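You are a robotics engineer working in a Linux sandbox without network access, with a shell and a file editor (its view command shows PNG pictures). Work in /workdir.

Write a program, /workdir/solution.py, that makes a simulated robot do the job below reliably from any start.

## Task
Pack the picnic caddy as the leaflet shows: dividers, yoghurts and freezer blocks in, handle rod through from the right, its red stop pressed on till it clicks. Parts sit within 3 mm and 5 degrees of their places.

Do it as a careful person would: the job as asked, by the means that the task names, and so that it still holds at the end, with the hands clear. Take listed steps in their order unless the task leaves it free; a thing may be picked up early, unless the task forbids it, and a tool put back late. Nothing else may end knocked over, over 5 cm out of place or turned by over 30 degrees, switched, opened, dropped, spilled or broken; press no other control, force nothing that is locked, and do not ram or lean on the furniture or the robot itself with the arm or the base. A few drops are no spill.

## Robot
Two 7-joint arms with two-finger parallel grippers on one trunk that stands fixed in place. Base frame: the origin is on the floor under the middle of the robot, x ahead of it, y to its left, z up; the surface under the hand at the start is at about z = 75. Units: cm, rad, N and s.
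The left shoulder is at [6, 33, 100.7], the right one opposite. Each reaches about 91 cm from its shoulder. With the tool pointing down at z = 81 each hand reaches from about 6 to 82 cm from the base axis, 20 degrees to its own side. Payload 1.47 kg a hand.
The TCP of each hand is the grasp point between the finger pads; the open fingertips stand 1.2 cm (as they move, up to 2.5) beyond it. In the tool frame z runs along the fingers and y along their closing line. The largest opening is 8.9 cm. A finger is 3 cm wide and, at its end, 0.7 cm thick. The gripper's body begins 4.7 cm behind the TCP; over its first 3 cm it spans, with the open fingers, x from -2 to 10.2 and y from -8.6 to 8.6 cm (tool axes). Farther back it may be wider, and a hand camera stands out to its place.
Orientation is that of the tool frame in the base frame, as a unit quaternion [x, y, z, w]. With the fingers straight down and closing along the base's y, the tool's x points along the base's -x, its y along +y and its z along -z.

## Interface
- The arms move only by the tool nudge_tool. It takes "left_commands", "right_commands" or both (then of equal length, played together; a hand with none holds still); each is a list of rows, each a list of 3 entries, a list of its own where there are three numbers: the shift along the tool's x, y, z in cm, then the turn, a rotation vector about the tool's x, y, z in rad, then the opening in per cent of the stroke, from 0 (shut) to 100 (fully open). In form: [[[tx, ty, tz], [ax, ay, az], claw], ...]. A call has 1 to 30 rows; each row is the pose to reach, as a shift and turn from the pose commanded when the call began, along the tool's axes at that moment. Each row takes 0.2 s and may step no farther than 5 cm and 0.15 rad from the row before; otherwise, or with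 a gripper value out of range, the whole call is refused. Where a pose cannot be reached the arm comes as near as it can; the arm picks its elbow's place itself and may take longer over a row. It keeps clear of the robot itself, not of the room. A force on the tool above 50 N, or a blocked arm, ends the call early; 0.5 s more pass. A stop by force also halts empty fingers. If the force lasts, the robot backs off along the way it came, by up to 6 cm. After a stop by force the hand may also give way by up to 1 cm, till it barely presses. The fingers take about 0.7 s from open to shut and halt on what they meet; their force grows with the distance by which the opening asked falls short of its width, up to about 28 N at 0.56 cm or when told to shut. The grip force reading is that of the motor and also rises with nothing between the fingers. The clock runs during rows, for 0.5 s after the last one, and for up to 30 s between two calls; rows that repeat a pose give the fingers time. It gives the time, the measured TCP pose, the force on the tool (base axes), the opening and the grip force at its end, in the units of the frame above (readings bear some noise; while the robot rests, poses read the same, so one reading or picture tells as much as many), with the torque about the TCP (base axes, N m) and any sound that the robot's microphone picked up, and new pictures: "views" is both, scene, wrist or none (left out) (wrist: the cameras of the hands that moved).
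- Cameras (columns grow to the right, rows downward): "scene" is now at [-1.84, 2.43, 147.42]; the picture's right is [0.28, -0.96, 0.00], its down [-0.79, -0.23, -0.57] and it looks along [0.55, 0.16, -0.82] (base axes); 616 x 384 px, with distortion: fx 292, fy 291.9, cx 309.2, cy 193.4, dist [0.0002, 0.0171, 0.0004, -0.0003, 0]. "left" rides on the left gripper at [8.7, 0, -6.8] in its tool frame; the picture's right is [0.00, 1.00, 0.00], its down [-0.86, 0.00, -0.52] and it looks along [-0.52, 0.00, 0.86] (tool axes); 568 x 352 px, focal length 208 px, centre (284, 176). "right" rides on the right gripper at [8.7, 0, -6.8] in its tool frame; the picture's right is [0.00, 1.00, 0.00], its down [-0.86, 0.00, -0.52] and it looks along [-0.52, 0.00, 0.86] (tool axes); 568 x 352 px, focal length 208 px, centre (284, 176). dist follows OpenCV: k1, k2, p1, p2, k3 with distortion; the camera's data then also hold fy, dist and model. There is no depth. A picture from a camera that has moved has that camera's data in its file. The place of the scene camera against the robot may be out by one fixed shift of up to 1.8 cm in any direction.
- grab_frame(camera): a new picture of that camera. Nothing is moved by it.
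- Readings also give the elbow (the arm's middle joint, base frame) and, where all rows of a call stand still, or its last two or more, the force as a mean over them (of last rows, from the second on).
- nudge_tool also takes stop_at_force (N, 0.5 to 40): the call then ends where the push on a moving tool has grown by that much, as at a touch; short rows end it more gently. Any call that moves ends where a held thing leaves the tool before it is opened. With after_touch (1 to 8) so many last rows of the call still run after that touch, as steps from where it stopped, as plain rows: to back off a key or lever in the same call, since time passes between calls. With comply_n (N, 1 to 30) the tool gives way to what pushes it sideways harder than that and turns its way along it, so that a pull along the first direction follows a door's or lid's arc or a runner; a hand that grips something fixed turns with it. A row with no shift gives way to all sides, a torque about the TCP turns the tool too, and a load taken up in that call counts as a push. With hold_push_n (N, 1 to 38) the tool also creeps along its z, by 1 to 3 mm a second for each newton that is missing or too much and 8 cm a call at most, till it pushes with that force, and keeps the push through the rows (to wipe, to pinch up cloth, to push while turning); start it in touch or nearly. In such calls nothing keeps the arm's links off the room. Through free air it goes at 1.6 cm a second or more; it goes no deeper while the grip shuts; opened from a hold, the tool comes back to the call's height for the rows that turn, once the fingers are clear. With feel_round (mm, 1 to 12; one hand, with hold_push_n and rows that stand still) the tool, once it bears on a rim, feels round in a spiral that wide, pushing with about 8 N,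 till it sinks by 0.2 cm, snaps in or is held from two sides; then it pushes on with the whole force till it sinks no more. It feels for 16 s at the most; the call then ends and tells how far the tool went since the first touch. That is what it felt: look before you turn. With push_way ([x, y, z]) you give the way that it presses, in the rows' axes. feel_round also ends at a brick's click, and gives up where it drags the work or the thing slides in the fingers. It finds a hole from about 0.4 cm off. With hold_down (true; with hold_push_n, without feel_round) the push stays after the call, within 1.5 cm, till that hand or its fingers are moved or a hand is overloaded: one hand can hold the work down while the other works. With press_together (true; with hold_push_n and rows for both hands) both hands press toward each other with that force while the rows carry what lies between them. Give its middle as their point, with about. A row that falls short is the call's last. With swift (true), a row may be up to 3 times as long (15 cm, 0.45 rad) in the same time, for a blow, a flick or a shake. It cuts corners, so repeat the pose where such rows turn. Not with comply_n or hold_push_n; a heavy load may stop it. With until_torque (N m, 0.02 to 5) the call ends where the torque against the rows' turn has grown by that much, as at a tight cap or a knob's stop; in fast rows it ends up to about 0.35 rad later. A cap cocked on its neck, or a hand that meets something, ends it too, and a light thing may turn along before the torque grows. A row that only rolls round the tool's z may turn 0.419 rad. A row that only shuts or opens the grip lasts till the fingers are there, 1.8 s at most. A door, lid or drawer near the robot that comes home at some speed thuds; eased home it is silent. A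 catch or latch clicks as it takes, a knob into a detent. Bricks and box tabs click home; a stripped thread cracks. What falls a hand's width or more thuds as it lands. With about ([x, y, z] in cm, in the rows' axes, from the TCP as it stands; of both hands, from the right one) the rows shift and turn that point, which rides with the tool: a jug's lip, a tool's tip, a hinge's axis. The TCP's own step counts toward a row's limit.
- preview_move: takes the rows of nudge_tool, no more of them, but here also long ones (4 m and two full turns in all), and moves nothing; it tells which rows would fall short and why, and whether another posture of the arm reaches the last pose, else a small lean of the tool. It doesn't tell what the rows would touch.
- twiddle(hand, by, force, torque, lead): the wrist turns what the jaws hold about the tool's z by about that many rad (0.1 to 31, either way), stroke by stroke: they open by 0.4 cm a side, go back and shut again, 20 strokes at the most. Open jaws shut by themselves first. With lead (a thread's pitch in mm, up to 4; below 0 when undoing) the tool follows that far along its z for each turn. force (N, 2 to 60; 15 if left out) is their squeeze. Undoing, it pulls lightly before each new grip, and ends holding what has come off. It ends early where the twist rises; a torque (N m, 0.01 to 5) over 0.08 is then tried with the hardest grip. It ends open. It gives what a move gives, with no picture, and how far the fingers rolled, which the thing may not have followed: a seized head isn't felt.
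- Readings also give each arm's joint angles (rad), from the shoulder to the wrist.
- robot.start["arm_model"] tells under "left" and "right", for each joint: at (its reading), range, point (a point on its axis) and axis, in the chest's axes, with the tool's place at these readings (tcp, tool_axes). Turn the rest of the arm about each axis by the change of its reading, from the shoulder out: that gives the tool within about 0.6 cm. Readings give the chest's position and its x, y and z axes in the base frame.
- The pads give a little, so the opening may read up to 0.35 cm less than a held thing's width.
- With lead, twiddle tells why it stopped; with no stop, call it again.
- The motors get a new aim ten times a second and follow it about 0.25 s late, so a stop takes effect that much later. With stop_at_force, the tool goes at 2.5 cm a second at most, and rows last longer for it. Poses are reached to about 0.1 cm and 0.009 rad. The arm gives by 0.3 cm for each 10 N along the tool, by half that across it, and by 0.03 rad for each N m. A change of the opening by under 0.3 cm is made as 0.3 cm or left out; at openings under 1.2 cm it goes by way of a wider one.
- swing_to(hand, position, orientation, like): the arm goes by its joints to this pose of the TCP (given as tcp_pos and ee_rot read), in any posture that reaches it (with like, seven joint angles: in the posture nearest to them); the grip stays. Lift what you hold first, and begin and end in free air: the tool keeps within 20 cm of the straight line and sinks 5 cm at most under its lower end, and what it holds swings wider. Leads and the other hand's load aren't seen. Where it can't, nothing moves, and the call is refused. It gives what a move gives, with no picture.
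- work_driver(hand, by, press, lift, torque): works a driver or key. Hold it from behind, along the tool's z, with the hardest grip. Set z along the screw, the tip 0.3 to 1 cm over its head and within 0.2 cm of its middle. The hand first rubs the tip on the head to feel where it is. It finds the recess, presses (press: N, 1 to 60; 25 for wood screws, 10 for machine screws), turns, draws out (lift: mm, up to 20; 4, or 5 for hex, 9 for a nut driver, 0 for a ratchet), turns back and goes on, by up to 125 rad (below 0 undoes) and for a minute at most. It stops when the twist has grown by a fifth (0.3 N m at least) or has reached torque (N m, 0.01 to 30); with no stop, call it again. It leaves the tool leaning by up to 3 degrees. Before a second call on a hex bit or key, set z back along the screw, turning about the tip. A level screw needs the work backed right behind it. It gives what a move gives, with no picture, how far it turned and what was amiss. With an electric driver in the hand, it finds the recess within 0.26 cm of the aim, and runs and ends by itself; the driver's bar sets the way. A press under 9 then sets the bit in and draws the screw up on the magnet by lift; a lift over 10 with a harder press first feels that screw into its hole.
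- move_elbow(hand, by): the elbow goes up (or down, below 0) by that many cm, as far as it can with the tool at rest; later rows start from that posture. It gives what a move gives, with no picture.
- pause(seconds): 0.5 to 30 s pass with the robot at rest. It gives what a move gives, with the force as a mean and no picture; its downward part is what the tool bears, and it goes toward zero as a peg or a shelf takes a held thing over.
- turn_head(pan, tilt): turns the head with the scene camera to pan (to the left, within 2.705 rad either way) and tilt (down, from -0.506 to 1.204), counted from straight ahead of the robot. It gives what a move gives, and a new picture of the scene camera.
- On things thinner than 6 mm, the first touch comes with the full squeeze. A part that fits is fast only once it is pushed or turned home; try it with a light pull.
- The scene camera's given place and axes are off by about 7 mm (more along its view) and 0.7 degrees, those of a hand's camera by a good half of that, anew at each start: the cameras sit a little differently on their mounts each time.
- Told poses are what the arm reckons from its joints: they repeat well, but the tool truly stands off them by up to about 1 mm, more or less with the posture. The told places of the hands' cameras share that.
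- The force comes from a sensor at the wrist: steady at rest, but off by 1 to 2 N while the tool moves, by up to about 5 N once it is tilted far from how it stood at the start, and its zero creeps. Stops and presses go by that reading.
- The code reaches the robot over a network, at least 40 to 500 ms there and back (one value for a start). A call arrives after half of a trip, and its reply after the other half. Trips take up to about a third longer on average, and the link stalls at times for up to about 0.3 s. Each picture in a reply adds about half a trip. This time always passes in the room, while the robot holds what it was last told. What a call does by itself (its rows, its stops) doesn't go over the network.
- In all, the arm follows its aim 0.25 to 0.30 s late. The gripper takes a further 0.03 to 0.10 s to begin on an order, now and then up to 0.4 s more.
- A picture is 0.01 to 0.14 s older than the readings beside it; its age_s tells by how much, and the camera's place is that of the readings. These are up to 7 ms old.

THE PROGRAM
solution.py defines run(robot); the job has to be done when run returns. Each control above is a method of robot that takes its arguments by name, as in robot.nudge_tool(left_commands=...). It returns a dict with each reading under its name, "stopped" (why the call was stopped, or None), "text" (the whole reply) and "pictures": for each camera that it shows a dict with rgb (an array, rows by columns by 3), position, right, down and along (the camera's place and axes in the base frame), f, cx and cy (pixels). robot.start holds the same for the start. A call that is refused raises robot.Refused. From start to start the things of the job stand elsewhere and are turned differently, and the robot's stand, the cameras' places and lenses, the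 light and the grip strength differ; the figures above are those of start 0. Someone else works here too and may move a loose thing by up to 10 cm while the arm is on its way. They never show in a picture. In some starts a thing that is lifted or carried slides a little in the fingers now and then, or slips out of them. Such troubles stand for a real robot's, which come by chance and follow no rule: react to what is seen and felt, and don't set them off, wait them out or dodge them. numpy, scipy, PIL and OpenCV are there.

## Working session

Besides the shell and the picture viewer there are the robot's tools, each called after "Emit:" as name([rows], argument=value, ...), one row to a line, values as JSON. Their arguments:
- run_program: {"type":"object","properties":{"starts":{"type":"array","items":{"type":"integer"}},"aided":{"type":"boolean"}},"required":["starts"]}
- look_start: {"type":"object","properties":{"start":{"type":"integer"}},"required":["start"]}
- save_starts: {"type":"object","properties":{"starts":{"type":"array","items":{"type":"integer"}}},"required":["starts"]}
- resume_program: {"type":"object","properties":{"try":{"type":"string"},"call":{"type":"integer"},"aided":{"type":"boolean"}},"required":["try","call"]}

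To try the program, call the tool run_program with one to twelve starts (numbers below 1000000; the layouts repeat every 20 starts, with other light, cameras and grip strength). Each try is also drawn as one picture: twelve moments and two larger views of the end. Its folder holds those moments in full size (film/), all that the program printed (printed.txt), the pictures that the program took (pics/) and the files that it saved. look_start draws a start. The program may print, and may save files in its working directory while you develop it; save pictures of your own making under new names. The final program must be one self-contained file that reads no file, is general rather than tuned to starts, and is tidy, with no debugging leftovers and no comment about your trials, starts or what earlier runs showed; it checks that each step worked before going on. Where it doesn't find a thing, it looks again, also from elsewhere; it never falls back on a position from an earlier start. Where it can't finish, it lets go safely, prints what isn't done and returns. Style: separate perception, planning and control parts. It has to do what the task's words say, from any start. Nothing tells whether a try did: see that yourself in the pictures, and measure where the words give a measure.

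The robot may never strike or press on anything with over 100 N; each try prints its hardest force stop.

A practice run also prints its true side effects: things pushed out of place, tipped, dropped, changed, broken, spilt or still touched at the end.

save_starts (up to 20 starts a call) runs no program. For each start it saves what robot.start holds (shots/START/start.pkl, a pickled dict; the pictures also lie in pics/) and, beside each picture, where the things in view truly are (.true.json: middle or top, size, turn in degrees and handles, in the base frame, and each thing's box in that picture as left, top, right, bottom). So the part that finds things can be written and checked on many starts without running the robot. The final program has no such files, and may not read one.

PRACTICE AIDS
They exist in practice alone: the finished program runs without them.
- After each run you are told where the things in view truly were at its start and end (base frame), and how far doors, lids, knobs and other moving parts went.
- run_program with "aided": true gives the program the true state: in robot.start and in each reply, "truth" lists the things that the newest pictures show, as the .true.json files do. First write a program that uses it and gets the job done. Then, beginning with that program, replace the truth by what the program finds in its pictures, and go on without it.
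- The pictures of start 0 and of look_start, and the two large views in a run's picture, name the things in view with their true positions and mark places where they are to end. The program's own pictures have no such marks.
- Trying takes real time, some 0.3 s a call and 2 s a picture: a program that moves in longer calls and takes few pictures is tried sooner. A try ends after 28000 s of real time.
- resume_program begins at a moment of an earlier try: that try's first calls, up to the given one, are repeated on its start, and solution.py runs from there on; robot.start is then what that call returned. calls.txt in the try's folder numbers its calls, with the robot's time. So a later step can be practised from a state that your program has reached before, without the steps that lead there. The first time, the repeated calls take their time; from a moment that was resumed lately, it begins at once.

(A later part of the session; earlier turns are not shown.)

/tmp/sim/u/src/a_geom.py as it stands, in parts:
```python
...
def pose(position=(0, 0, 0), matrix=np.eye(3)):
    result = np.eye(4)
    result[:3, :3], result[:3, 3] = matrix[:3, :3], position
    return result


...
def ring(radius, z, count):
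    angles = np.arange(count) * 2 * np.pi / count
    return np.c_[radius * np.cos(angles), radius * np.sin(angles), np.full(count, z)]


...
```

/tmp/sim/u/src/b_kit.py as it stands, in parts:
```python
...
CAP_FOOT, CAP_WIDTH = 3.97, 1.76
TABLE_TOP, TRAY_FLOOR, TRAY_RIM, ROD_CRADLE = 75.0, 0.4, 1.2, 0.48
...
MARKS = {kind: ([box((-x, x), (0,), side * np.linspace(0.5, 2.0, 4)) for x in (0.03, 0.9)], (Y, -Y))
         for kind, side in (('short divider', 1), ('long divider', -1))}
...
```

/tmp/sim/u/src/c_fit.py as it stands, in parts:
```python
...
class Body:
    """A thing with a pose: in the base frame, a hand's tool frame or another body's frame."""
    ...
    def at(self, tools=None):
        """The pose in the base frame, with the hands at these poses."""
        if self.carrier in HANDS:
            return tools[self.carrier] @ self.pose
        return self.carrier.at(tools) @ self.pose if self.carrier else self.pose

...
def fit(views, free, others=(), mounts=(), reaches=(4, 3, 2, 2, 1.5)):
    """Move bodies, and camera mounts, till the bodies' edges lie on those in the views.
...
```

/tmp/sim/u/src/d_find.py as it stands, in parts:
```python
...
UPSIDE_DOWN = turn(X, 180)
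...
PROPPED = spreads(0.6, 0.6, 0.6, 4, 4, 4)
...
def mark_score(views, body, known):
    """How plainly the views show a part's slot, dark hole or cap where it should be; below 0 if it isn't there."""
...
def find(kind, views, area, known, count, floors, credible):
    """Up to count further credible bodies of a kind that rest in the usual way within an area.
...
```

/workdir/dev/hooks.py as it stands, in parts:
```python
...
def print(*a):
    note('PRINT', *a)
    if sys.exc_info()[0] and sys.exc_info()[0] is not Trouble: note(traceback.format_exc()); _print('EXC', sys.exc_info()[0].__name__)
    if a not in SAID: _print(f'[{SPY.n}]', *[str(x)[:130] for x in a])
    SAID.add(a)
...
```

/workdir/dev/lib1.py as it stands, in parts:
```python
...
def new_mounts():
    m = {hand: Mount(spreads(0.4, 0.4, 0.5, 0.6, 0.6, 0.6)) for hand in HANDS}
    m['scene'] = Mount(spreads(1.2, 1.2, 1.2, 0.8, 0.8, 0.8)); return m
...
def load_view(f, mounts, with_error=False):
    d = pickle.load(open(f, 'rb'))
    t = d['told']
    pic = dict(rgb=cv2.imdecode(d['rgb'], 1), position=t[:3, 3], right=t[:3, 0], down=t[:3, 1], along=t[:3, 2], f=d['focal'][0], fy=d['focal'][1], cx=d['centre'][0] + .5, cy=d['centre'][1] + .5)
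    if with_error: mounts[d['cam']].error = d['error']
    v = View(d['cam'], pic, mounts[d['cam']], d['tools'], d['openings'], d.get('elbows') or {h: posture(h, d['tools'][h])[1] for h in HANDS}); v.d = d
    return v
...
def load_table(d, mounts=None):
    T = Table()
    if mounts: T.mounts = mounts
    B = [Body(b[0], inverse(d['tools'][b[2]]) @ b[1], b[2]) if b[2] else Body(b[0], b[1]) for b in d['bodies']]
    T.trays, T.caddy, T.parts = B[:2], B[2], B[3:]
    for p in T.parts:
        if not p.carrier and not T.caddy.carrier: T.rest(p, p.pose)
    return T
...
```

```bash
cd /workdir && cat src/d_find.py
```

```text
# ======================================================================================
# Perception: finding things by their colour and shape
# ======================================================================================

YAW_STEPS = {'tray': 3, 'caddy': 5, 'short divider': 6, 'long divider': 3, 'rod': 2.5}
ON_A_TRAY = ('freezer block', 'grape yoghurt', 'orange yoghurt', 'short divider')
UPSIDE_DOWN = turn(X, 180)
RESTING = spreads(0.6, 0.6, 0.04, 0.2, 0.2, 4)
PROPPED = spreads(0.6, 0.6, 0.6, 4, 4, 4)
LIKELY, PLAIN = 1.25, 1.9


def pixel_grid(view):
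    return np.stack(np.meshgrid(*map(np.arange, view.size)), -1)


def balance_white(view):
    """Take the camera's colour cast from the commonest bright colour at the table's level."""
    spots = view.on_level(pixel_grid(view)[::3, ::3], TABLE_TOP)
    colours = view.rgb[::3, ::3][(np.abs(spots[..., :2] - [42, 15]) < [20, 50]).all(-1)].astype('f4') + 1
    if len(colours) < 200:
        return
    colours = colours[colours.sum(1) >= np.quantile(colours.sum(1), 0.4)]
    casts, clipped = np.log((colours + 12) / (colours[:, 1:2] + 12)), colours.max(1) > 250
    seeds = casts[::1 + len(casts) // 150]
    distances = np.linalg.norm(seeds[:, None] - casts, axis=2)
    votes = np.exp(-0.5 * (distances / 0.025) ** 2) @ (colours.mean(1) ** 2 * np.where(clipped, 0.2, 1))
    white = np.argmax(votes * np.exp(-0.5 * (np.linalg.norm(seeds, axis=1) / 0.28) ** 2))
    colours = colours[(distances[white] < 0.08) & ~clipped]
    if len(colours) > 30:
        view.mount.gains = np.median(colours.mean(1, keepdims=True) / colours, axis=0)


def free_range(view, kind, known):
    """For each pixel, how far it sees before a known body; 0 on the arms, and on bodies with the kind's colour."""
    ranges, eye = np.full(view.rgb.shape[:2], 500, 'f4'), view.camera[:3, 3]
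    things = [(*arm, True) for arm in view.arms]
    things += [(body.shape, body.at(view.tools), body.kind == kind) for body in known if body.kind != 'tray']
    for solids, frame, masked in things:
        own = np.full_like(ranges, 500)
        pieces = [apply(frame, corners) for corners in solids.corners]
        for reach, points in sorted(((np.linalg.norm(p - eye, axis=1).max(), p) for p in pieces), key=lambda p: -p[0]):
            if (apply(inverse(view.camera), points)[:, 2] > 0.5).all():
                cv2.fillConvexPoly(own, cv2.convexHull(view.project(points)[0].round().astype(np.int32)), reach)
        covered = own < 500
        if masked or view.likeness(kind)[covered].sum() > 0.12 * covered.sum():
            own[covered] = 0
        ranges = np.minimum(ranges, own)
    for cover in ON_A_TRAY if kind == 'tray' else ():
        ranges[view.likeness(cover) > 0.5] = 0
    return cv2.erode(ranges, np.ones((3, 3)))


class Evidence:
    """How much the views speak for a kind of thing at points in space; 0.2 where they don't see."""

    def __init__(self, kind, views, known):
        self.kind = kind
        self.layers = [(view, np.dstack([view.likeness(kind), free_range(view, kind, known)])) for view in views]

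    def __call__(self, points):
        like, seen = 0.005, 0.025
        for view, image in self.layers:
            pixels, inside = view.project(points)
            colour, free = np.moveaxis(sample(image, pixels, cv2.INTER_NEAREST), -1, 0)
            distance = np.linalg.norm(points - view.camera[:3, 3], axis=-1)
            weight = inside * (distance < free) * (30 / distance) ** 2
            like, seen = like + weight * colour, seen + weight
        return like / seen

    def score(self, frame):
        points, weights = probes(SHAPES[self.kind], frame)
        return float(self(points[None])[0] @ weights)


def attitudes(kind, fallen):
    """The ways, up to a half turn, in which a kind of thing stands or lies."""
    if kind == 'rod' or fallen:
        tipped = turn(X if 'divider' in kind else Y, 90)
        return [turn(Z, yaw) @ tipped for yaw in np.arange(0, 180, YAW_STEPS.get(kind, 12))]
    if kind == 'freezer block':
        return [turn(Z, yaw) for yaw in range(0, 90, 10)]
    return [turn(Z, yaw) for yaw in np.arange(0, 180, YAW_STEPS.get(kind, 180))]


@lru_cache(None)
def filling(shape, count):
    """Points inside a shape. They crowd toward its ends, which alone tell where it lies along its length."""
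    points = shape.low + (shape.high - shape.low) * np.random.default_rng(0).beta(0.6, 0.6, (8000, 3))
    return points[shape.depth(points) < 0][:count]


def probes(shape, frame, cell=0.4):
    """Points inside a shape at a pose and just beside it, with the weights that make a score of their colour."""
    inside = filling(shape, round(400 * cell ** 1.5 + 50))
    beside, random = inside.copy(), np.random.default_rng(0)
    axes = np.argsort(np.abs(frame[2, :3]))
    for index, point in enumerate(beside):
        axis, side = axes[index % 2], index % 4 // 2 * 2 - 1
        point[axis] = side * (shape.high[axis] + random.uniform(1, 3.5) * cell)
    return apply(frame, np.vstack([inside, beside])), np.repeat([1, -0.7], len(inside)) / len(inside)


def at_rest(shape, attitude):
    """The pose in which a shape that is turned so rests on the level 0."""
    return moved(attitude, -apply(attitude, np.vstack(shape.corners))[:, 2].min() * Z)


def candidates(evidence, area, count, fallen=False, floor=TABLE_TOP):
    """The likeliest poses, with their scores, at rest on a floor within an area that is given by its corners."""
    kind = evidence.kind
    shape, cell = SHAPES[kind], 0.8 if kind in ('tray', 'caddy') else 0.4
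    rim = int(np.linalg.norm(np.maximum(-shape.low, shape.high)[:2 if kind == 'tray' else 3]) / cell) + 8
    xs, ys = (np.arange(low - rim * cell, high + rim * cell, cell) for low, high in zip(*area))
    grid = np.stack(np.meshgrid(xs, ys, [floor], indexing='ij'), -1)[:, :, 0]

    @lru_cache(None)
    def level(height):
        return evidence(grid + (TRAY_FLOOR + height * cell) * Z)

    def score_map(frame):
        points, weights = probes(shape, frame, cell)
        return sum(weight * level(k)[rim + i:len(xs) - rim + i, rim + j:len(ys) - rim + j]
                   for (i, j, k), weight in zip(np.round(points / cell).astype(int), weights))

    frames = [at_rest(shape, attitude) for attitude in attitudes(kind, fallen)]
    scores = np.array([score_map(frame) for frame in frames])
    best = scores.max(0)
    peaks = np.argwhere((best >= cv2.dilate(best, np.ones((7, 7)))) & (best > max(0.15, 0.4 * best.max())))
    peaks = sorted(peaks, key=lambda peak: -best[tuple(peak)])[:count]
    return [(float(best[i, j]), moved(frames[scores[:, i, j].argmax()], grid[rim + i, rim + j])) for i, j in peaks]


def leaning(evidence, frame):
    """The score and the pose, near a given one and at any slant, that has a shape most in its colour."""
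    random, points = np.random.default_rng(0), filling(SHAPES[evidence.kind], 120) @ frame[:3, :3].T
    mean, spread = np.zeros(6), np.diag(spreads(1.2, 1.2, 1.5, 20, 20, 12) ** 2)
    for _ in range(20):
        draws = random.multivariate_normal(mean, spread, 200)
        placed = points @ Rotation.from_rotvec(-draws[:, 3:]).as_matrix() + (frame[:3, 3] + draws[:, :3])[:, None]
        scores = (evidence(placed) * (placed[..., 2] > TABLE_TOP)).mean(1) - 0.03 * (draws[:, 3:] ** 2).sum(1)
        best = draws[np.argsort(-scores)[:30]]
        mean, spread = best.mean(0), 0.6 * np.cov(best.T) + 0.4 * spread
    return float(scores.max()), pose(frame[:3, 3] + mean[:3], rotation(mean[3:]) @ frame[:3, :3])


def floor_under(frame, known):
    """The height of the tray or the table under a pose."""
    on_tray = any((np.abs(apply(inverse(body.pose), frame[:3, 3])) < body.shape.high)[:2].all()
                  for body in known if body.kind == 'tray')
    return TABLE_TOP + TRAY_FLOOR * on_tray


def overlap(body, others):
    """Whether a body takes up room that one of the others has."""
    points = apply(body.at(), filling(body.shape, 150))
    return any(np.mean(other.shape.depth(apply(inverse(other.at()), points)) < 0) > 0.06
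               for other in others if other.kind != 'tray' and not holder(other))


def variants(kind, frame, fallen):
    """Poses that the colour alone hardly tells from a given one."""
    frames = [frame]
    if kind == 'freezer block':
        frames += [frame @ turn(Z, 30), frame @ turn(Z, -30)]
    if kind == 'rod':
        frames += [moved(frame, ROD_CRADLE * Z)]
    if kind == 'stop' and fallen and not stands(frame):
        frames = [pose(frame[:3, 3], turn(Z, yaw) @ turn(Y, 90)) for yaw in range(0, 180, 45)]
    if kind in ('rod', 'stop') or fallen:
        frames += [frame @ UPSIDE_DOWN for frame in frames]
    return frames


def mark_score(views, body, known):
    """How plainly the views show a part's slot, dark hole or cap where it should be; below 0 if it isn't there."""
    points, sights = MARKS[body.kind]
    points, sights = apply(body.pose, np.vstack(points)), np.array(sights) @ body.pose[:3, :3].T
    total, weight = 0.0, 0.2
    for view in views:
        pixels, inside = view.project(points)
        if inside.all() and not hidden(view, points, known).any():
            within, beside = sample(view.colours, pixels.reshape(2, 8, 2)).mean(1)
            contrast = (beside - within)[0] if body.kind == 'stop' else np.linalg.norm(beside - within)
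            facing = max(0.0, max(sights @ unit((body.pose - view.camera)[:3, 3])) - 0.2)
            total, weight = total + facing * np.clip(contrast / (beside[0] + 1) - 0.1, -0.2, 0.2), weight + facing
    return float(total / weight)


def best_fit(kind, frame, views, known, spread):
    """The body that fits the views best, of those at about a pose."""
    bodies = [Body(kind, variant) for variant in variants(kind, frame, spread is PROPPED)]
    near = sorted(views, key=lambda view: -fame(view, bodies[0]))[:4]
    for body in bodies:
        fit(near, {body: spread}, known, reaches=(8, 5, 3, 2))
        if 0.4 < body.support < AMPLE_SUPPORT and ('divider' in kind or not stands(body.origin)):
            try_around(near, body, body.origin if spread is PROPPED else body.pose, known, spread, 0.0)
        if not stands(body.pose):
            fit(near, {body: PROPPED}, known)
            lowest = min(apply(body.pose, body.shape.skeleton), key=lambda point: point[2])
            sunk = floor_under(pose(lowest), known) - lowest[2]
            if sunk > 0.2:
                body.pose = moved(body.pose, sunk * Z)
                fit(near, {body: RESTING}, known)
        body.mark = mark_score(views, body, known) if kind in MARKS else 0.0
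    return max(bodies, key=merit)


def choose(evidence, bodies, known, count, least):
    """The best of some fitted bodies that are clear of each other, and are seen at least so clearly."""
    totals = [merit(body) + evidence.score(body.pose) for body in bodies]
    found = []
    for index in np.argsort(totals)[::-1]:
        if totals[index] > least and len(found) < count and not overlap(bodies[index], known + found):
            found.append(bodies[index])
    return found


def grounded(frame, known):
    """A pose that was found at the table's level, raised onto the tray if it lies over one."""
    return moved(frame, (floor_under(frame, known) - TABLE_TOP) * Z)


def find(kind, views, area, known, count, floors, credible):
    """Up to count further credible bodies of a kind that rest in the usual way within an area.

    Unless those are plain to see, bodies that lie or lean anyhow on the floors compete with them;
    floors pairs areas with their heights.
    """
    def fitted(frames, spread):
        return [body for body in (best_fit(kind, frame, views, known, spread) for frame in frames) if credible(body)]

    evidence = Evidence(kind, views, known)
    bodies = fitted([grounded(frame, known) for _, frame in candidates(evidence, area, count + 3)], RESTING)
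    if sum(body.support > SURE_SUPPORT for body in choose(evidence, bodies, known, count, PLAIN)) < count:
        seeds = [seed for (area, floor), fallen in product(floors, (False, True))
                 for seed in candidates(evidence, area, count + 1, fallen, floor)]
        frames = [grounded(frame, known) for frame in best_of(seeds, count + 3)]
        slanted = best_of([leaning(evidence, frame) for frame in frames], count + 1)
        bodies += fitted(frames[:count + 1] + slanted, PROPPED)
    return choose(evidence, bodies, known, count, LIKELY)


def best_of(scored, count):
    return [frame for _, frame in sorted(scored, key=lambda pair: -pair[0])[:count]]


def fame(view, body):
    """How large and how whole a view would show a body."""
    frame = body.at(view.tools)
    inside = view.project(apply(frame, body.shape.skeleton))[1]
    return inside.mean() / np.linalg.norm(frame[:3, 3] - view.camera[:3, 3])


def near_by(views, body):
    """Whether any of the views is near enough to judge a part."""
    return max(fame(view, body) for view in views) > 1 / 48


def stands(frame):
    return abs(frame[2, 2]) > 0.97
```

```bash
cd /workdir && cat src/c_fit.py
```

```text
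# ======================================================================================
# Perception: cameras and model fitting
# ======================================================================================

HANDS = ('left', 'right')
OPPONENT = np.array([[0.33, 0.34, 0.33], [0.8, -0.8, 0.0], [0.4, 0.4, -0.8]], 'f4')

# Hue and its tolerance, then the least and the greatest depth of colour, against the table's white.
TINTS = {
    'tray': (150, 30, 0.07, 0.28),
    'caddy': (-63, 9, 0.27, 0.75),
    'label': (-130, 30, 0.14, 1.0),
    'short divider': (-72, 10, 0.14, 0.40),
    'long divider': (-72, 10, 0.14, 0.40),
    'freezer block': (148, 16, 0.28, 2.0),
    'grape yoghurt': (24, 38, 0.14, 2.0),
    'orange yoghurt': (-59, 21, 0.22, 2.0),
    'rod': (-43, 12, 0.22, 0.65),
    'stop': (-6, 12, 0.5, 2.0),
}


class Mount:
    """What is known of one camera: the error of its told place, and its colour cast."""

    def __init__(self, spread):
        self.error = np.eye(4)
        self.spread = np.array(spread, float)
        self.gains = np.ones(3, 'f4')


class View:
    """One picture, with the camera's pose and the state of both hands."""

    def __init__(self, name, picture, mount, tools, openings, elbows):
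        self.name, self.mount, self.tools = name, mount, tools
        self.rgb = np.asarray(picture['rgb'])
        axes = np.array([picture[key] for key in ('right', 'down', 'along')], float).T
        self.told = pose(picture['position'], Rotation.from_matrix(axes).as_matrix())
        self.focal = np.array([picture['f'], picture.get('fy', picture['f'])], float)
        self.centre = np.array([picture['cx'], picture['cy']], float) - 0.5
        if picture.get('dist') is not None:
            lens = np.array([[self.focal[0], 0, self.centre[0]], [0, self.focal[1], self.centre[1]], [0, 0, 1]])
            self.rgb = cv2.undistort(self.rgb, lens, np.array(picture['dist'], float))
        self.size = np.array(self.rgb.shape[1::-1])
        self.colours = self.rgb.astype('f4') @ OPPONENT.T
        self.wobble, self.likenesses = np.eye(4), {}
        self.arms = [(arm_solids(tools[hand], openings[hand], elbows[hand], hand != name), tools[hand])
                     for hand in HANDS]

    @property
    def camera(self):
        return self.told @ self.mount.error @ self.wobble

    def project(self, points):
        """Pixels of points in the base frame, and whether they fall inside the picture."""
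        local = apply(inverse(self.camera), points)
        pixels = local[..., :2] / np.maximum(local[..., 2:], 0.1) * self.focal + self.centre
        inside = (local[..., 2] > 1) & ((pixels > 3) & (pixels < self.size - 4)).all(-1)
        return pixels, inside

    def rays(self, pixels):
        local = (np.asarray(pixels, float) - self.centre) / self.focal
        return np.concatenate([local, np.ones_like(local[..., :1])], -1) @ self.camera[:3, :3].T

    def likeness(self, kind):
        """How much each pixel has the colour of a kind of thing, from 0 to 1."""
        if kind not in self.likenesses:
            logs = np.log(cv2.GaussianBlur(self.rgb.astype('f4'), (0, 0), 0.7) * self.mount.gains + 12)
            red, blue = logs[..., 0] - logs[..., 1], logs[..., 2] - logs[..., 1]
            hue, tolerance, least, greatest = TINTS[kind]
            depth = np.hypot(red, blue)
            margins = ((tolerance - np.abs(wrap(np.degrees(np.arctan2(blue, red)) - hue))) / 6,
                       (depth - least) / 0.05, (greatest - depth) / 0.1)
            self.likenesses[kind] = np.clip(np.minimum.reduce(margins) + 0.5, 0, 1)
        return self.likenesses[kind]

    def on_level(self, pixels, height):
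        """Where the pixels' rays meet a horizontal plane."""
        rays, eye = self.rays(pixels), self.camera[:3, 3]
        return eye + rays * ((height - eye[2]) / np.minimum(rays[..., 2:], -1e-3))


class Body:
    """A thing with a pose: in the base frame, a hand's tool frame or another body's frame."""

    def __init__(self, kind, frame, carrier=None):
        self.kind, self.shape, self.pose, self.carrier = kind, SHAPES[kind], frame, carrier
        self.origin = frame
        self.support, self.tint, self.mark, self.shown = 0.0, 0.0, 0.0, False
        self.doubts, self.corrections = 0, 0

    def at(self, tools=None):
        """The pose in the base frame, with the hands at these poses."""
        if self.carrier in HANDS:
            return tools[self.carrier] @ self.pose
        return self.carrier.at(tools) @ self.pose if self.carrier else self.pose

    def stiffness(self, spread):
        """Inverse covariance in the body's axes, of a spread in its carrier's axes.

        A held body turns about the pads, any other about its own origin. A round one keeps its spin.
        """
        pivot = PAD_MIDDLE if self.carrier in HANDS else self.pose[:3, 3]
        rates = adjoint(shift(*-pivot) @ self.pose) / spread[:, None]
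        return rates.T @ rates + np.diag([0, 0, 0, 0, 0, 1e7 * bool(self.shape.profile)])


def sample(image, pixels, method=cv2.INTER_LINEAR):
    pixels = pixels.astype('f4')
    return cv2.remap(image, pixels[..., 0], pixels[..., 1], method)


def holder(body):
    """The hand that carries a body, if any."""
    return holder(body.carrier) if isinstance(body.carrier, Body) else body.carrier


def hidden(view, points, others, margin=0.08):
    """Which points in the base frame lie behind an arm or one of the bodies."""
    result = np.zeros(len(points), bool)
    eye = view.camera[:3, 3]
    for solids, frame in view.arms + [(body.shape, body.at(view.tools)) for body in others]:
        back = inverse(frame)
        local_eye, local = apply(back, eye), apply(back, points)
        near = ~result & solids.may_block(local_eye, local)
        if near.any():
            result[near] = solids.blocks(local_eye, local[near], margin)
    return result


class Trace:
    """The edge points of a body that one view shows."""

    def __init__(self, view, body, others):
        self.view, self.body = view, body
        frame, eye = body.at(view.tools), view.camera[:3, 3]
        local_eye = apply(inverse(frame), eye)
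        points, tangents = body.shape.edges(local_eye)
        keep = view.project(apply(frame, points))[1]
        keep[keep] = ~body.shape.blocks(local_eye, points[keep])
        points, tangents = points[keep], tangents[keep]
        rays = points - local_eye
        sideways = unit(np.cross(rays, tangents)) * np.linalg.norm(rays, axis=1)[:, None] / view.focal[0]
        keep = np.abs((unit(rays) * tangents).sum(1)) < 0.97
        for offset in (-2, 2):
            keep &= ~hidden(view, apply(frame, points + offset * sideways), others, 0.3)
        covered = [body.shape.blocks(local_eye, local_eye + 3 * (rays + offset * sideways), 0.0)
                   for offset in (-0.7, 0.7)]
        tangents = np.where((covered[1] & ~covered[0])[:, None], -tangents, tangents)
        self.points, self.tangents = points[keep], tangents[keep]
        self.outline = (covered[0] != covered[1])[keep]

    def place(self):
        """Camera-frame points, pixels and pixel normals, which point outward on the outline."""
        view = self.view
        frame = inverse(view.camera) @ self.body.at(view.tools)
        local = apply(frame, self.points)
        normals = unit(np.cross(local, self.tangents @ frame[:3, :3].T)[:, :2])
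        return local, local[:, :2] / local[:, 2:] * view.focal + view.centre, normals, frame

    def measure(self, reach):
        """Look along each normal for the edge; keep where it is and how distinct."""
        _, pixels, normals, _ = self.place()
        step = 0.5 if reach < 5 else 1.0
        offsets = np.arange(-np.ceil(reach / step) - 2, np.ceil(reach / step) + 3) * step
        along = normals[:, ::-1] * [1, -1]
        profile = 0
        for tap in (-1.2, 0, 1.2):
            at = ((pixels + tap * along)[:, None] + offsets[:, None] * normals[:, None]).astype('f4')
            profile = profile + cv2.remap(self.view.colours, at[..., 0], at[..., 1], cv2.INTER_CUBIC,
                                          borderMode=cv2.BORDER_REPLICATE) / 3
        slope = np.linalg.norm(profile[:, 2:] - profile[:, :-2], axis=2) / (2 * step)
        before, middle, after = slope[:, :-2], slope[:, 1:-1], slope[:, 2:]
        peaks = np.where((middle >= before) & (middle > after), middle, 0)
        best = (peaks * np.exp(-0.5 * (offsets[2:-2] / (0.6 * reach)) ** 2)).argmax(1)
        a, b, c = (values[np.arange(len(best)), best] for values in (before, peaks, after))
        found = offsets[2:-2][best] + step * np.clip(0.5 * (a - c) / np.minimum(a - 2 * b + c, -1e-6), -0.5, 0.5)
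        self.targets = pixels + found[:, None] * normals
        self.strength = b ** 2 / (b ** 2 + 8.0 ** 2)

    def linearise(self):
        """Residuals in pixels, and their rates for a small motion of the body and of the camera."""
        local, pixels, normals, frame = self.place()
        lateral = normals * self.view.focal / local[:, 2:]
        rate = np.c_[lateral, -(lateral * local[:, :2]).sum(1) / local[:, 2]]
        turned = rate @ frame[:3, :3]
        return (((self.targets - pixels) * normals).sum(1),
                np.c_[turned, np.cross(self.points, turned)], -np.c_[rate, np.cross(local, rate)])


def spreads(x, y, z, about_x, about_y, about_z):
    return np.array([x, y, z, *np.radians([about_x, about_y, about_z])])


VIEW_WOBBLE = spreads(0.05, 0.05, 0.05, 0.1, 0.1, 0.1)
LEAST_SUPPORT, CLEAR_SUPPORT, SURE_SUPPORT, AMPLE_SUPPORT = 0.55, 0.75, 0.86, 0.92


def fit(views, free, others=(), mounts=(), reaches=(4, 3, 2, 2, 1.5)):
    """Move bodies, and camera mounts, till the bodies' edges lie on those in the views.

    free maps each body to how far it may be from its present pose, along and about its
    carrier's axes. Each body's support becomes the share of its outline that was found in place,
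    or less where its colour is lacking.
    """
    slots = ([(body, 'pose', body.stiffness(spread)) for body, spread in free.items()]
             + [(mount, 'error', np.diag(mount.spread ** -2)) for mount in mounts]
             + [(view, 'wobble', np.diag(VIEW_WOBBLE ** -2)) for view in views])
    index = {id(owner): np.arange(6 * i, 6 * i + 6) for i, (owner, _, _) in enumerate(slots)}
    for view in views:
        view.wobble = np.eye(4)
    origins = [np.eye(4) if field == 'error' else getattr(owner, field) for owner, field, _ in slots]
    stiffness = block_diag(*[block for _, _, block in slots])
    everything = list(dict.fromkeys([*free, *others]))
    for reach in reaches:
        traces = [Trace(view, body, [other for other in everything if other is not body])
                  for view in views for body in free]
        traces = [trace for trace in traces if len(trace.points) > 3]
        for trace in traces:
            trace.measure(reach)
        for scale in (0.6 * reach, 0.3 * reach, 0.25 * reach):
            strays = [inverse(origin) @ getattr(owner, field) for origin, (owner, field, _) in zip(origins, slots)]
            matrix = stiffness.copy()
            vector = -stiffness @ np.concatenate([np.r_[stray[:3, 3], rotvec(stray)] for stray in strays])
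            for trace in traces:
                residual, by_body, by_camera = trace.linearise()
                weight = trace.strength * np.where(trace.outline, 1.0, 0.4) / (1 + (residual / scale) ** 2)
                terms = [(trace.body, by_body), (trace.view, by_camera), (trace.view.mount, by_camera),
                         (trace.body.carrier, by_body @ adjoint(inverse(trace.body.pose)))]
                columns = np.concatenate([index[id(owner)] for owner, _ in terms if id(owner) in index])
                rates = np.hstack([rate for owner, rate in terms if id(owner) in index])
                matrix[np.ix_(columns, columns)] += rates.T @ (weight[:, None] * rates)
                vector[columns] += rates.T @ (weight * residual)
            for (owner, field, _), step in zip(slots, np.linalg.solve(matrix, vector).reshape(-1, 6)):
                setattr(owner, field, getattr(owner, field) @ pose(step[:3], rotation(step[3:])))
    for body in free:
        own = [trace for trace in traces if trace.body is body]
        body.tint, body.shown = tint(own), sum(trace.outline.sum() for trace in own) > 20
        body.support = support(own) * min(1.0, 0.4 + 4 * body.tint)
    return traces


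def runs_lengthwise(shape, tangents):
    return np.abs(tangents[:, np.argmax(shape.high - shape.low)]) > 0.8


def tint(traces):
    """The share of the pixels just inside an outline that have the body's colour."""
    total, count = 0.0, 1e-6
    for trace in traces:
        _, pixels, normals, _ = trace.place()
        total += sample(trace.view.likeness(trace.body.kind), (pixels - 2 * normals)[None])[0] @ trace.outline
        count += trace.outline.sum()
    return float(total / count)


def support(traces):
    """The share of an outline that was found in place.

    Its ends count as much as its long sides, and each view about as much as any other.
    """
    total, weight = 0.0, 1e-6
    for trace in traces:
        hits = (np.abs(trace.linearise()[0]) < 1.0) & (trace.strength > 0.15)
        lengthwise = runs_lengthwise(trace.body.shape, trace.tangents)
        for group in (hits[trace.outline & lengthwise], hits[trace.outline & ~lengthwise]):
            total += group.sum() / (len(group) + 15)
            weight += len(group) / (len(group) + 15)
    return float(total / weight)


def merit(body):
    """How well a fitted body's outline and colour agree with the views; standing on its head is less likely."""
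    return body.support + 0.5 * body.tint + 2 * body.mark - 0.05 * (body.pose[2, 2] < -0.9 and not holder(body))


def edge_maps(view, blur):
    """For each of eight directions, how distinct an edge across it lies within so many pixels."""
    colours = cv2.GaussianBlur(view.colours, (0, 0), 0.8)
    across, down = (cv2.Sobel(colours, -1, dx, 1 - dx, scale=0.125) for dx in (1, 0))
    whole = (across ** 2 + down ** 2).sum(2) + 1e-6
    maps = []
    for c, s, _ in ring(1, 0, 16)[:8]:
        share = ((c * across + s * down) ** 2).sum(2)
        maps.append(cv2.dilate((share / (share + 5.0 ** 2) * (share / whole) ** 3).astype('f4'),
                               np.ones((2 * blur + 1,) * 2)))
    return np.array(maps)


def scan(views, body, others, count=3):
    """The likeliest poses of a body that slid and turned a little: on the table, or between the pads."""
    plane = shift(*PAD_MIDDLE) @ turn(X, 90) if body.carrier in HANDS else pose(body.pose[:3, 3])
    in_plane = inverse(plane) @ body.pose
    radius = np.linalg.norm(apply(in_plane, body.shape.skeleton)[:, :2], axis=1).max()
    spins = body.shape.profile and abs(in_plane[2, 2]) > 0.95
    angles = np.linspace(-24, 24, 2 * round(1.7 * radius) + 1) if not spins else [0.0]
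    slides = np.stack(np.meshgrid(*[np.linspace(-2, 2, 21)] * 2, [0], indexing='ij'), -1).reshape(-1, 3)
    scores = np.zeros((len(angles), len(slides)))
    for view in views:
        trace, frame = Trace(view, body, others), body.at(view.tools) @ inverse(in_plane)
        if trace.outline.sum() < 10:
            continue
        maps = edge_maps(view, int(np.ceil(0.1 * view.focal[0] / gap(frame, view.camera)[0])))
        points, tangents = trace.points[trace.outline], trace.tangents[trace.outline]
        lengthwise = runs_lengthwise(body.shape, tangents)
        weights = 1 / (np.where(lengthwise, lengthwise.sum(), (~lengthwise).sum()) + 15)
        for row, angle in zip(scores, angles):
            turned = frame @ turn(Z, angle) @ in_plane
            ways = view.project(apply(turned, points + 0.1 * tangents))[0] - view.project(apply(turned, points))[0]
            directions = np.round(np.arctan2(ways[:, 0], -ways[:, 1]) * 8 / np.pi).astype(int) % 8
            pixels, inside = view.project(apply(turned, points) + (slides @ frame[:3, :3].T)[:, None])
            columns, lines = np.moveaxis(np.where(inside[..., None], pixels.round(), 0).astype(int), -1, 0)
            row += (maps[directions, lines, columns] * inside) @ weights
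    scores = scores.reshape(len(angles), 21, 21)
    peaks = np.argwhere(scores >= maximum_filter(scores, 5))
    return [plane @ shift(*slides[21 * i + j]) @ turn(Z, angles[k]) @ in_plane
            for k, i, j in sorted(peaks, key=lambda peak: -scores[tuple(peak)])[:count]]


def apparent_shift(views, body, frame):
    """By how many pixels a body would move in the views, at the most, if it had another pose."""
    change = inverse(body.pose) @ frame
    points = [body.shape.low * Z, body.shape.high * Z] if body.shape.profile else np.vstack(body.shape.corners)
    shifts = [0.0]
    for view in views:
        (a, inside), (b, _) = (view.project(apply(body.at(view.tools) @ t, points)) for t in (np.eye(4), change))
        shifts += list(np.linalg.norm(a - b, axis=1)[inside])
    return max(shifts)


def try_around(views, body, origin, others, spread, margin):
    """Fit a body anew from the likeliest poses near one.

    A pose elsewhere has to look different, and better by a margin.
    """
    first = body.pose
    fits = [(merit(body) + margin, body.pose, body.support, body.tint)]
    body.pose = origin
    for body.pose in scan(views, body, others):
        fit(views, {body: spread}, others, reaches=(4, 3, 2, 1.5))
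        same = np.less(gap(first, body.pose), (0.5, 3)).all()
        if body.shown and (same or apparent_shift(views, body, first) > 3):
            fits.append((merit(body) + margin * same, body.pose, body.support, body.tint))
    _, body.pose, body.support, body.tint = max(fits, key=lambda option: option[0])
    body.shown = True
```

```bash
cd /workdir && export OMP_NUM_THREADS=1 && cat dev/views.py && python dev/views.py /tmp/sim/u/1059 56 110 3 0.8
```

```text
# usage: views.py run first last cols scale  -> /tmp/m.png of the logged pictures
import sys,glob,pickle,cv2,numpy as np
run,a,b,cols,sc=sys.argv[1],int(sys.argv[2]),int(sys.argv[3]),int(sys.argv[4]),float(sys.argv[5])
ims=[]
for f in sorted(glob.glob((run if run[0]=='/' else '/workdir/runs/'+run)+'/v*.pkl')):
    n=int(f[-8:-4])
    if a<=n<=b:
        d=pickle.load(open(f,'rb')); im=cv2.imdecode(d['rgb'],1)[...,::-1]
        im=cv2.resize(im if d['cam']=='scene' else im[::-1,::-1],(int(568*sc),int(352*sc))).copy()
        cv2.putText(im,str(n),(4,16),0,.5,(0,255,0)); ims.append(im)
while len(ims)%cols: ims.append(ims[0]*0)
cv2.imwrite('/tmp/m.png',np.vstack([np.hstack(ims[i:i+cols]) for i in range(0,len(ims),cols)]))
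```

View /tmp/m.png

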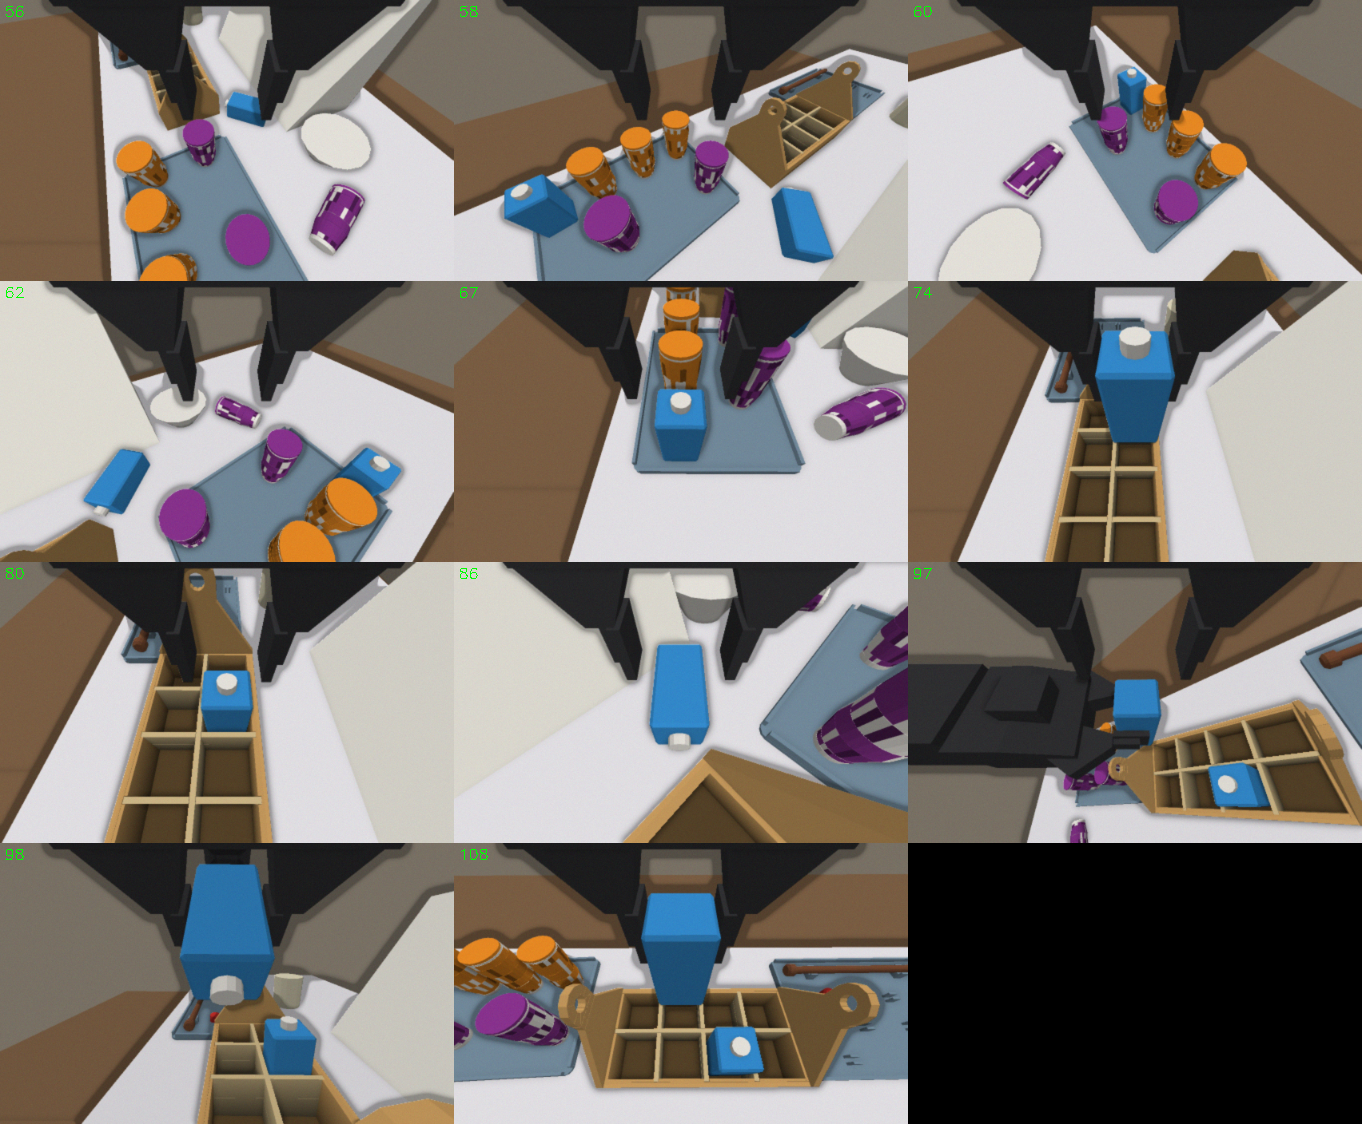

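```bash
cd /workdir && grep -n "MARKS" -B3 -A10 src/b_kit.py; grep -n "freezer block" src/b_kit.py; cat dev/marks.py | head -40; cat dev/lib1.py | head -40
```

```text
97-          'rod': 1, 'stop': 1}
98-
99-# What tells a part's top from its bottom: points on its slot, hole or cap, points beside that, and lines of sight.
100:MARKS = {kind: ([box((-x, x), (0,), side * np.linspace(0.5, 2.0, 4)) for x in (0.03, 0.9)], (Y, -Y))
101-         for kind, side in (('short divider', 1), ('long divider', -1))}
102:MARKS['stop'] = [ring(0.2, -0.9, 8), ring(0.8, -0.9, 8)], (Z,)
103:MARKS['freezer block'] = [ring(0.4, CAP_FOOT + 0.5, 8), ring(1.7, CAP_FOOT, 8)], (-Z,)
104-
105-
106-def cell(kind, column, row):
107-    return shift(5.68 * (column - 2.5), 2.84 * row, FLOOR_TOP - SHAPES[kind].low[2])
108-
109-
110-def rod_place(tip):
111-    """The rod's pose in line with the holes, with its tip at this x."""
112-    return shift(tip - ROD_TIP, 0, HOLE_HEIGHT) @ turn(Y, 90)
113-
84:    'freezer block': Shape([blunt_box((-2.17, 2.17), (-2.17, 2.17), (-4.85, CAP_FOOT), 0.24),
94:WIDTHS = {'caddy': 0.8, 'short divider': 0.5, 'long divider': 0.5, 'freezer block': 4.34,
96:COUNTS = {'orange yoghurt': 3, 'grape yoghurt': 3, 'freezer block': 2, 'long divider': 1, 'short divider': 3,
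103:MARKS['freezer block'] = [ring(0.4, CAP_FOOT + 0.5, 8), ring(1.7, CAP_FOOT, 8)], (-Z,)
124:    ('freezer block', BACK, (2,)), ('freezer block', FRONT, (3,)),
exec(open('/workdir/dev/lib1.py').read())
import re
ims=[]; seen=set()
for notes in sorted(glob.glob('/workdir/runs/*/notes.txt'))[::-1]:
    run=notes[:-10]
    for l in open(notes):
        m=re.match(r'(\d+) \S+\s+rest (short divider|long divider|freezer block|stop)\s+\[(.*?)\] \[(.*?)\] ([\d.]+)',l)
        if not m: continue
        n,kind,p,z=int(m[1]),m[2],np.array(m[3].split(),float),np.array(m[4].split(),float)
        key=(run.split('_')[-1],kind,tuple((p/3).round()))
        if z[2]>.93 or key in seen or float(m[5])<.8: continue
        fs=[f for f in sorted(glob.glob(run+'/v*.pkl')) if n-14<int(f[-8:-4])<=n][-4:]
        if len(fs)<4: continue
        seen.add(key); M=new_mounts(); V=[load_view(f,M,True) for f in fs]
        for v in V:
            if 'gains' in v.d: v.mount.gains=v.d['gains']
        T=load_table(V[-1].d,M); known=[b for b in T.bodies if not(b.kind==kind and np.linalg.norm(b.at(V[-1].tools)[:3,3]-p)<2)]
        area=(p[:2]-5,p[:2]+5); F=find(kind,V,area,known,1,[(area,TABLE_TOP)],lambda b:True)
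        if not F: print(run[14:],n,kind,'none'); continue
        b=F[0]; o=Body(kind,b.pose@UPSIDE_DOWN); fit(V,{o:PROPPED},known,reaches=(8,5,3,2)); o.mark=mark_score(V,o,known)
        print(len(ims),run[14:],n,kind,b.pose[:3,2],'was',z,f'sup {b.support:.2f}/{o.support:.2f} mark {b.mark:.2f}/{o.mark:.2f}',flush=True)
        pt=apply(b.pose,MARKS[kind][0][0]).mean(0); v=max(V,key=lambda v:max(np.array(MARKS[kind][1])@b.pose[:3,:3].T@unit(pt-v.camera[:3,3]))-2*hidden(v,pt[None],known)[0]-2*(not v.project(pt[None])[1][0]))
        im=cv2.resize(v.rgb,None,fx=2,fy=2).copy(); cv2.circle(im,tuple((2*v.project(pt[None])[0][0]).astype(int)),16,(0,255,0),1)
        im=cv2.getRectSubPix(im,(200,200),tuple(map(float,2*v.project(b.pose[:3,3][None])[0][0]))); cv2.putText(im,str(len(ims)),(3,14),0,.5,(0,255,0)); ims.append(im)
    if len(ims)>=21: break
while len(ims)%7: ims.append(ims[0]*0)
cv2.imwrite('/tmp/m.png',np.vstack([np.hstack(ims[i:i+7]) for i in range(0,len(ims),7)])[...,::-1])
import glob, json, pickle, sys, time
exec(''.join(open(f).read() for f in sorted(glob.glob('/workdir/src/*.py'))))
np.set_printoptions(precision=2, suppress=True, linewidth=200)
KINDS = {'picnic caddy': 'caddy', 'short divider': 'short divider', 'long divider': 'long divider', 'freezer block': 'freezer block',
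         'grape yoghurt': 'grape yoghurt', 'orange yoghurt': 'orange yoghurt', 'handle rod': 'rod', 'red end stop': 'stop'}
def true_bodies(s):
    T = json.load(open(f'/workdir/shots/{s % 20}/pics/000_scene.true.json'))['things']
    L = [t for t in T if 'long div' in t['name']][0]; I = [t for t in T if 'sealed' in t['name'] or 'freezer' in t['name']]
    B = [Body('tray', flat(*L['centre'][:2], 75, L['yaw']) @ shift(y=-8)), Body('tray', flat(*np.mean([t['centre'][:2] for t in I], 0), 75, I[0]['yaw']))]
    for t in T:
        k = [v for n, v in KINDS.items() if n in t['name']]
        if k:
            c = list(t['centre'])
            if k[0] == 'caddy': c[2] = 75
            B.append(Body(k[0], flat(*c, t['yaw']) if k[0] != 'rod' else flat(*c, L['yaw']) @ turn(Y, 90)))
    return B
def new_mounts():
    m = {hand: Mount(spreads(0.4, 0.4, 0.5, 0.6, 0.6, 0.6)) for hand in HANDS}
    m['scene'] = Mount(spreads(1.2, 1.2, 1.2, 0.8, 0.8, 0.8)); return m
def start_views(s, mounts):
    st = pickle.load(open(f'/workdir/shots/{s}/start.pkl', 'rb'))
    class R: start = st
    a = Arms(R)
    return [View(c, st['pictures'][c], mounts[c], a.tools, a.openings, a.elbows) for c in ('scene', 'left', 'right')], a
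def load_view(f, mounts, with_error=False):
    d = pickle.load(open(f, 'rb'))
    t = d['told']
    pic = dict(rgb=cv2.imdecode(d['rgb'], 1), position=t[:3, 3], right=t[:3, 0], down=t[:3, 1], along=t[:3, 2], f=d['focal'][0], fy=d['focal'][1], cx=d['centre'][0] + .5, cy=d['centre'][1] + .5)
    if with_error: mounts[d['cam']].error = d['error']
    v = View(d['cam'], pic, mounts[d['cam']], d['tools'], d['openings'], d.get('elbows') or {h: posture(h, d['tools'][h])[1] for h in HANDS}); v.d = d
    return v
def labels(view, bodies, step=2):
    """ray cast: index of body per sampled pixel, and the hit point in the body's frame"""
    px = np.stack(np.meshgrid(np.arange(0, view.size[0], step), np.arange(0, view.size[1], step)), -1)
    rays = view.rays(px.reshape(-1, 2)); eye = view.camera[:3, 3]
    best = np.full(len(rays), 1e9); lab = np.full(len(rays), -1); hit = np.zeros((len(rays), 3))
    for i, (sol, fr) in enumerate([(b.shape, b.at(view.tools)) for b in bodies] + view.arms):
        back = inverse(fr); e = apply(back, eye); r = rays @ back[:3, :3].T
        idx = np.nonzero(sol.may_block(e, e + 200 * r))[0]
        if not len(idx): continue
```

```bash
cd /workdir && export OMP_NUM_THREADS=1 OPENBLAS_NUM_THREADS=1 && cat > /tmp/t1.py <<'E'
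exec(open('/workdir/dev/lib1.py').read())
run='/tmp/sim/u/1059'; kind='freezer block'; p=np.array([60.63,-7.33,77.38])
fs=[f'{run}/v{n:04d}.pkl' for n in (56,58,60,62)]
M=new_mounts(); V=[load_view(f,M,True) for f in fs]
for v in V:
    if 'gains' in v.d: v.mount.gains=v.d['gains']
T=load_table(V[-1].d,M); known=[b for b in T.bodies if not(b.kind==kind and np.linalg.norm(b.at(V[-1].tools)[:3,3]-p)<2)]
for h in (0.5,0.2,0.0):
    MARKS['freezer block'] = [ring(0.4, CAP_FOOT + h, 8), ring(1.7, CAP_FOOT, 8)], (-Z,)
    area=(p[:2]-5,p[:2]+5); F=find(kind,V,area,known,1,[(area,TABLE_TOP)],lambda b:True)
    b=F[0]; o=Body(kind,b.pose@UPSIDE_DOWN); fit(V,{o:PROPPED},known,reaches=(8,5,3,2)); o.mark=mark_score(V,o,known)
    print(h,b.pose[:3,3],b.pose[:3,2],o.pose[:3,3],f'sup {b.support:.2f}/{o.support:.2f} mark {b.mark:.2f}/{o.mark:.2f} tint {b.tint:.2f}/{o.tint:.2f}')
E
python /tmp/t1.py; sed -n 80,92p src/b_kit.py; grep -n CAP_FOOT src/b_kit.py | head -2
```

```text
0.5 [60.57 -7.34 77.44] [ 0.69 -0.72  0.04] [60.01 -6.73 77.37] sup 0.93/0.98 mark 0.09/0.04 tint 0.93/0.95
0.2 [60.   -6.72 77.37] [-0.71  0.7  -0.  ] [60.58 -7.32 77.4 ] sup 1.00/0.94 mark 0.03/-0.01 tint 0.94/0.93
0.0 [60.   -6.72 77.37] [-0.72  0.7  -0.  ] [60.58 -7.32 77.4 ] sup 0.99/0.94 mark 0.03/-0.03 tint 0.94/0.93
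    'backdrop': backdrop_shape(),
    'leeway': Shape([box((-CADDY_HALF_LENGTH - 8, CADDY_HALF_LENGTH + 8), (-10, 10), (0, CADDY_HEIGHT))], 20),
    'short divider': divider_shape(11.4, (0.0,), 1),
    'long divider': divider_shape(22.8, GROOVES, -1),
    'freezer block': Shape([blunt_box((-2.17, 2.17), (-2.17, 2.17), (-4.85, CAP_FOOT), 0.24),
                            np.vstack([ring(CAP_WIDTH / 2, z, 12) for z in (3.9, 4.85)])], 0.45),
    'grape yoghurt': yoghurt_shape(1.69, 1.83, 2.21, 2.16, 2.28, 2.3, 2.35),
    'orange yoghurt': yoghurt_shape(1.7, 1.85, 2.24, 2.18, 2.33, 2.39, 2.36),
    'rod': turned_shape([(0.3, ROD_TIP), (0.41, ROD_TIP + 0.12), (0.41, ROD_SHOULDER), (0.55, ROD_SHOULDER),
                         (0.675, ROD_SHOULDER + 0.13), (0.675, ROD_NECK), (1.125, ROD_NECK),
                         (1.125, ROD_END - 0.35), (0.8, ROD_END)], (0, 1, 4, 6, 7, 8), 0.3),
    'stop': turned_shape([(1.15, -0.9), (1.15, 0.62), (0.87, 0.9)], (0, 1, 2), 0.2),
}
15:CAP_FOOT, CAP_WIDTH = 3.97, 1.76
84:    'freezer block': Shape([blunt_box((-2.17, 2.17), (-2.17, 2.17), (-4.85, CAP_FOOT), 0.24),
```

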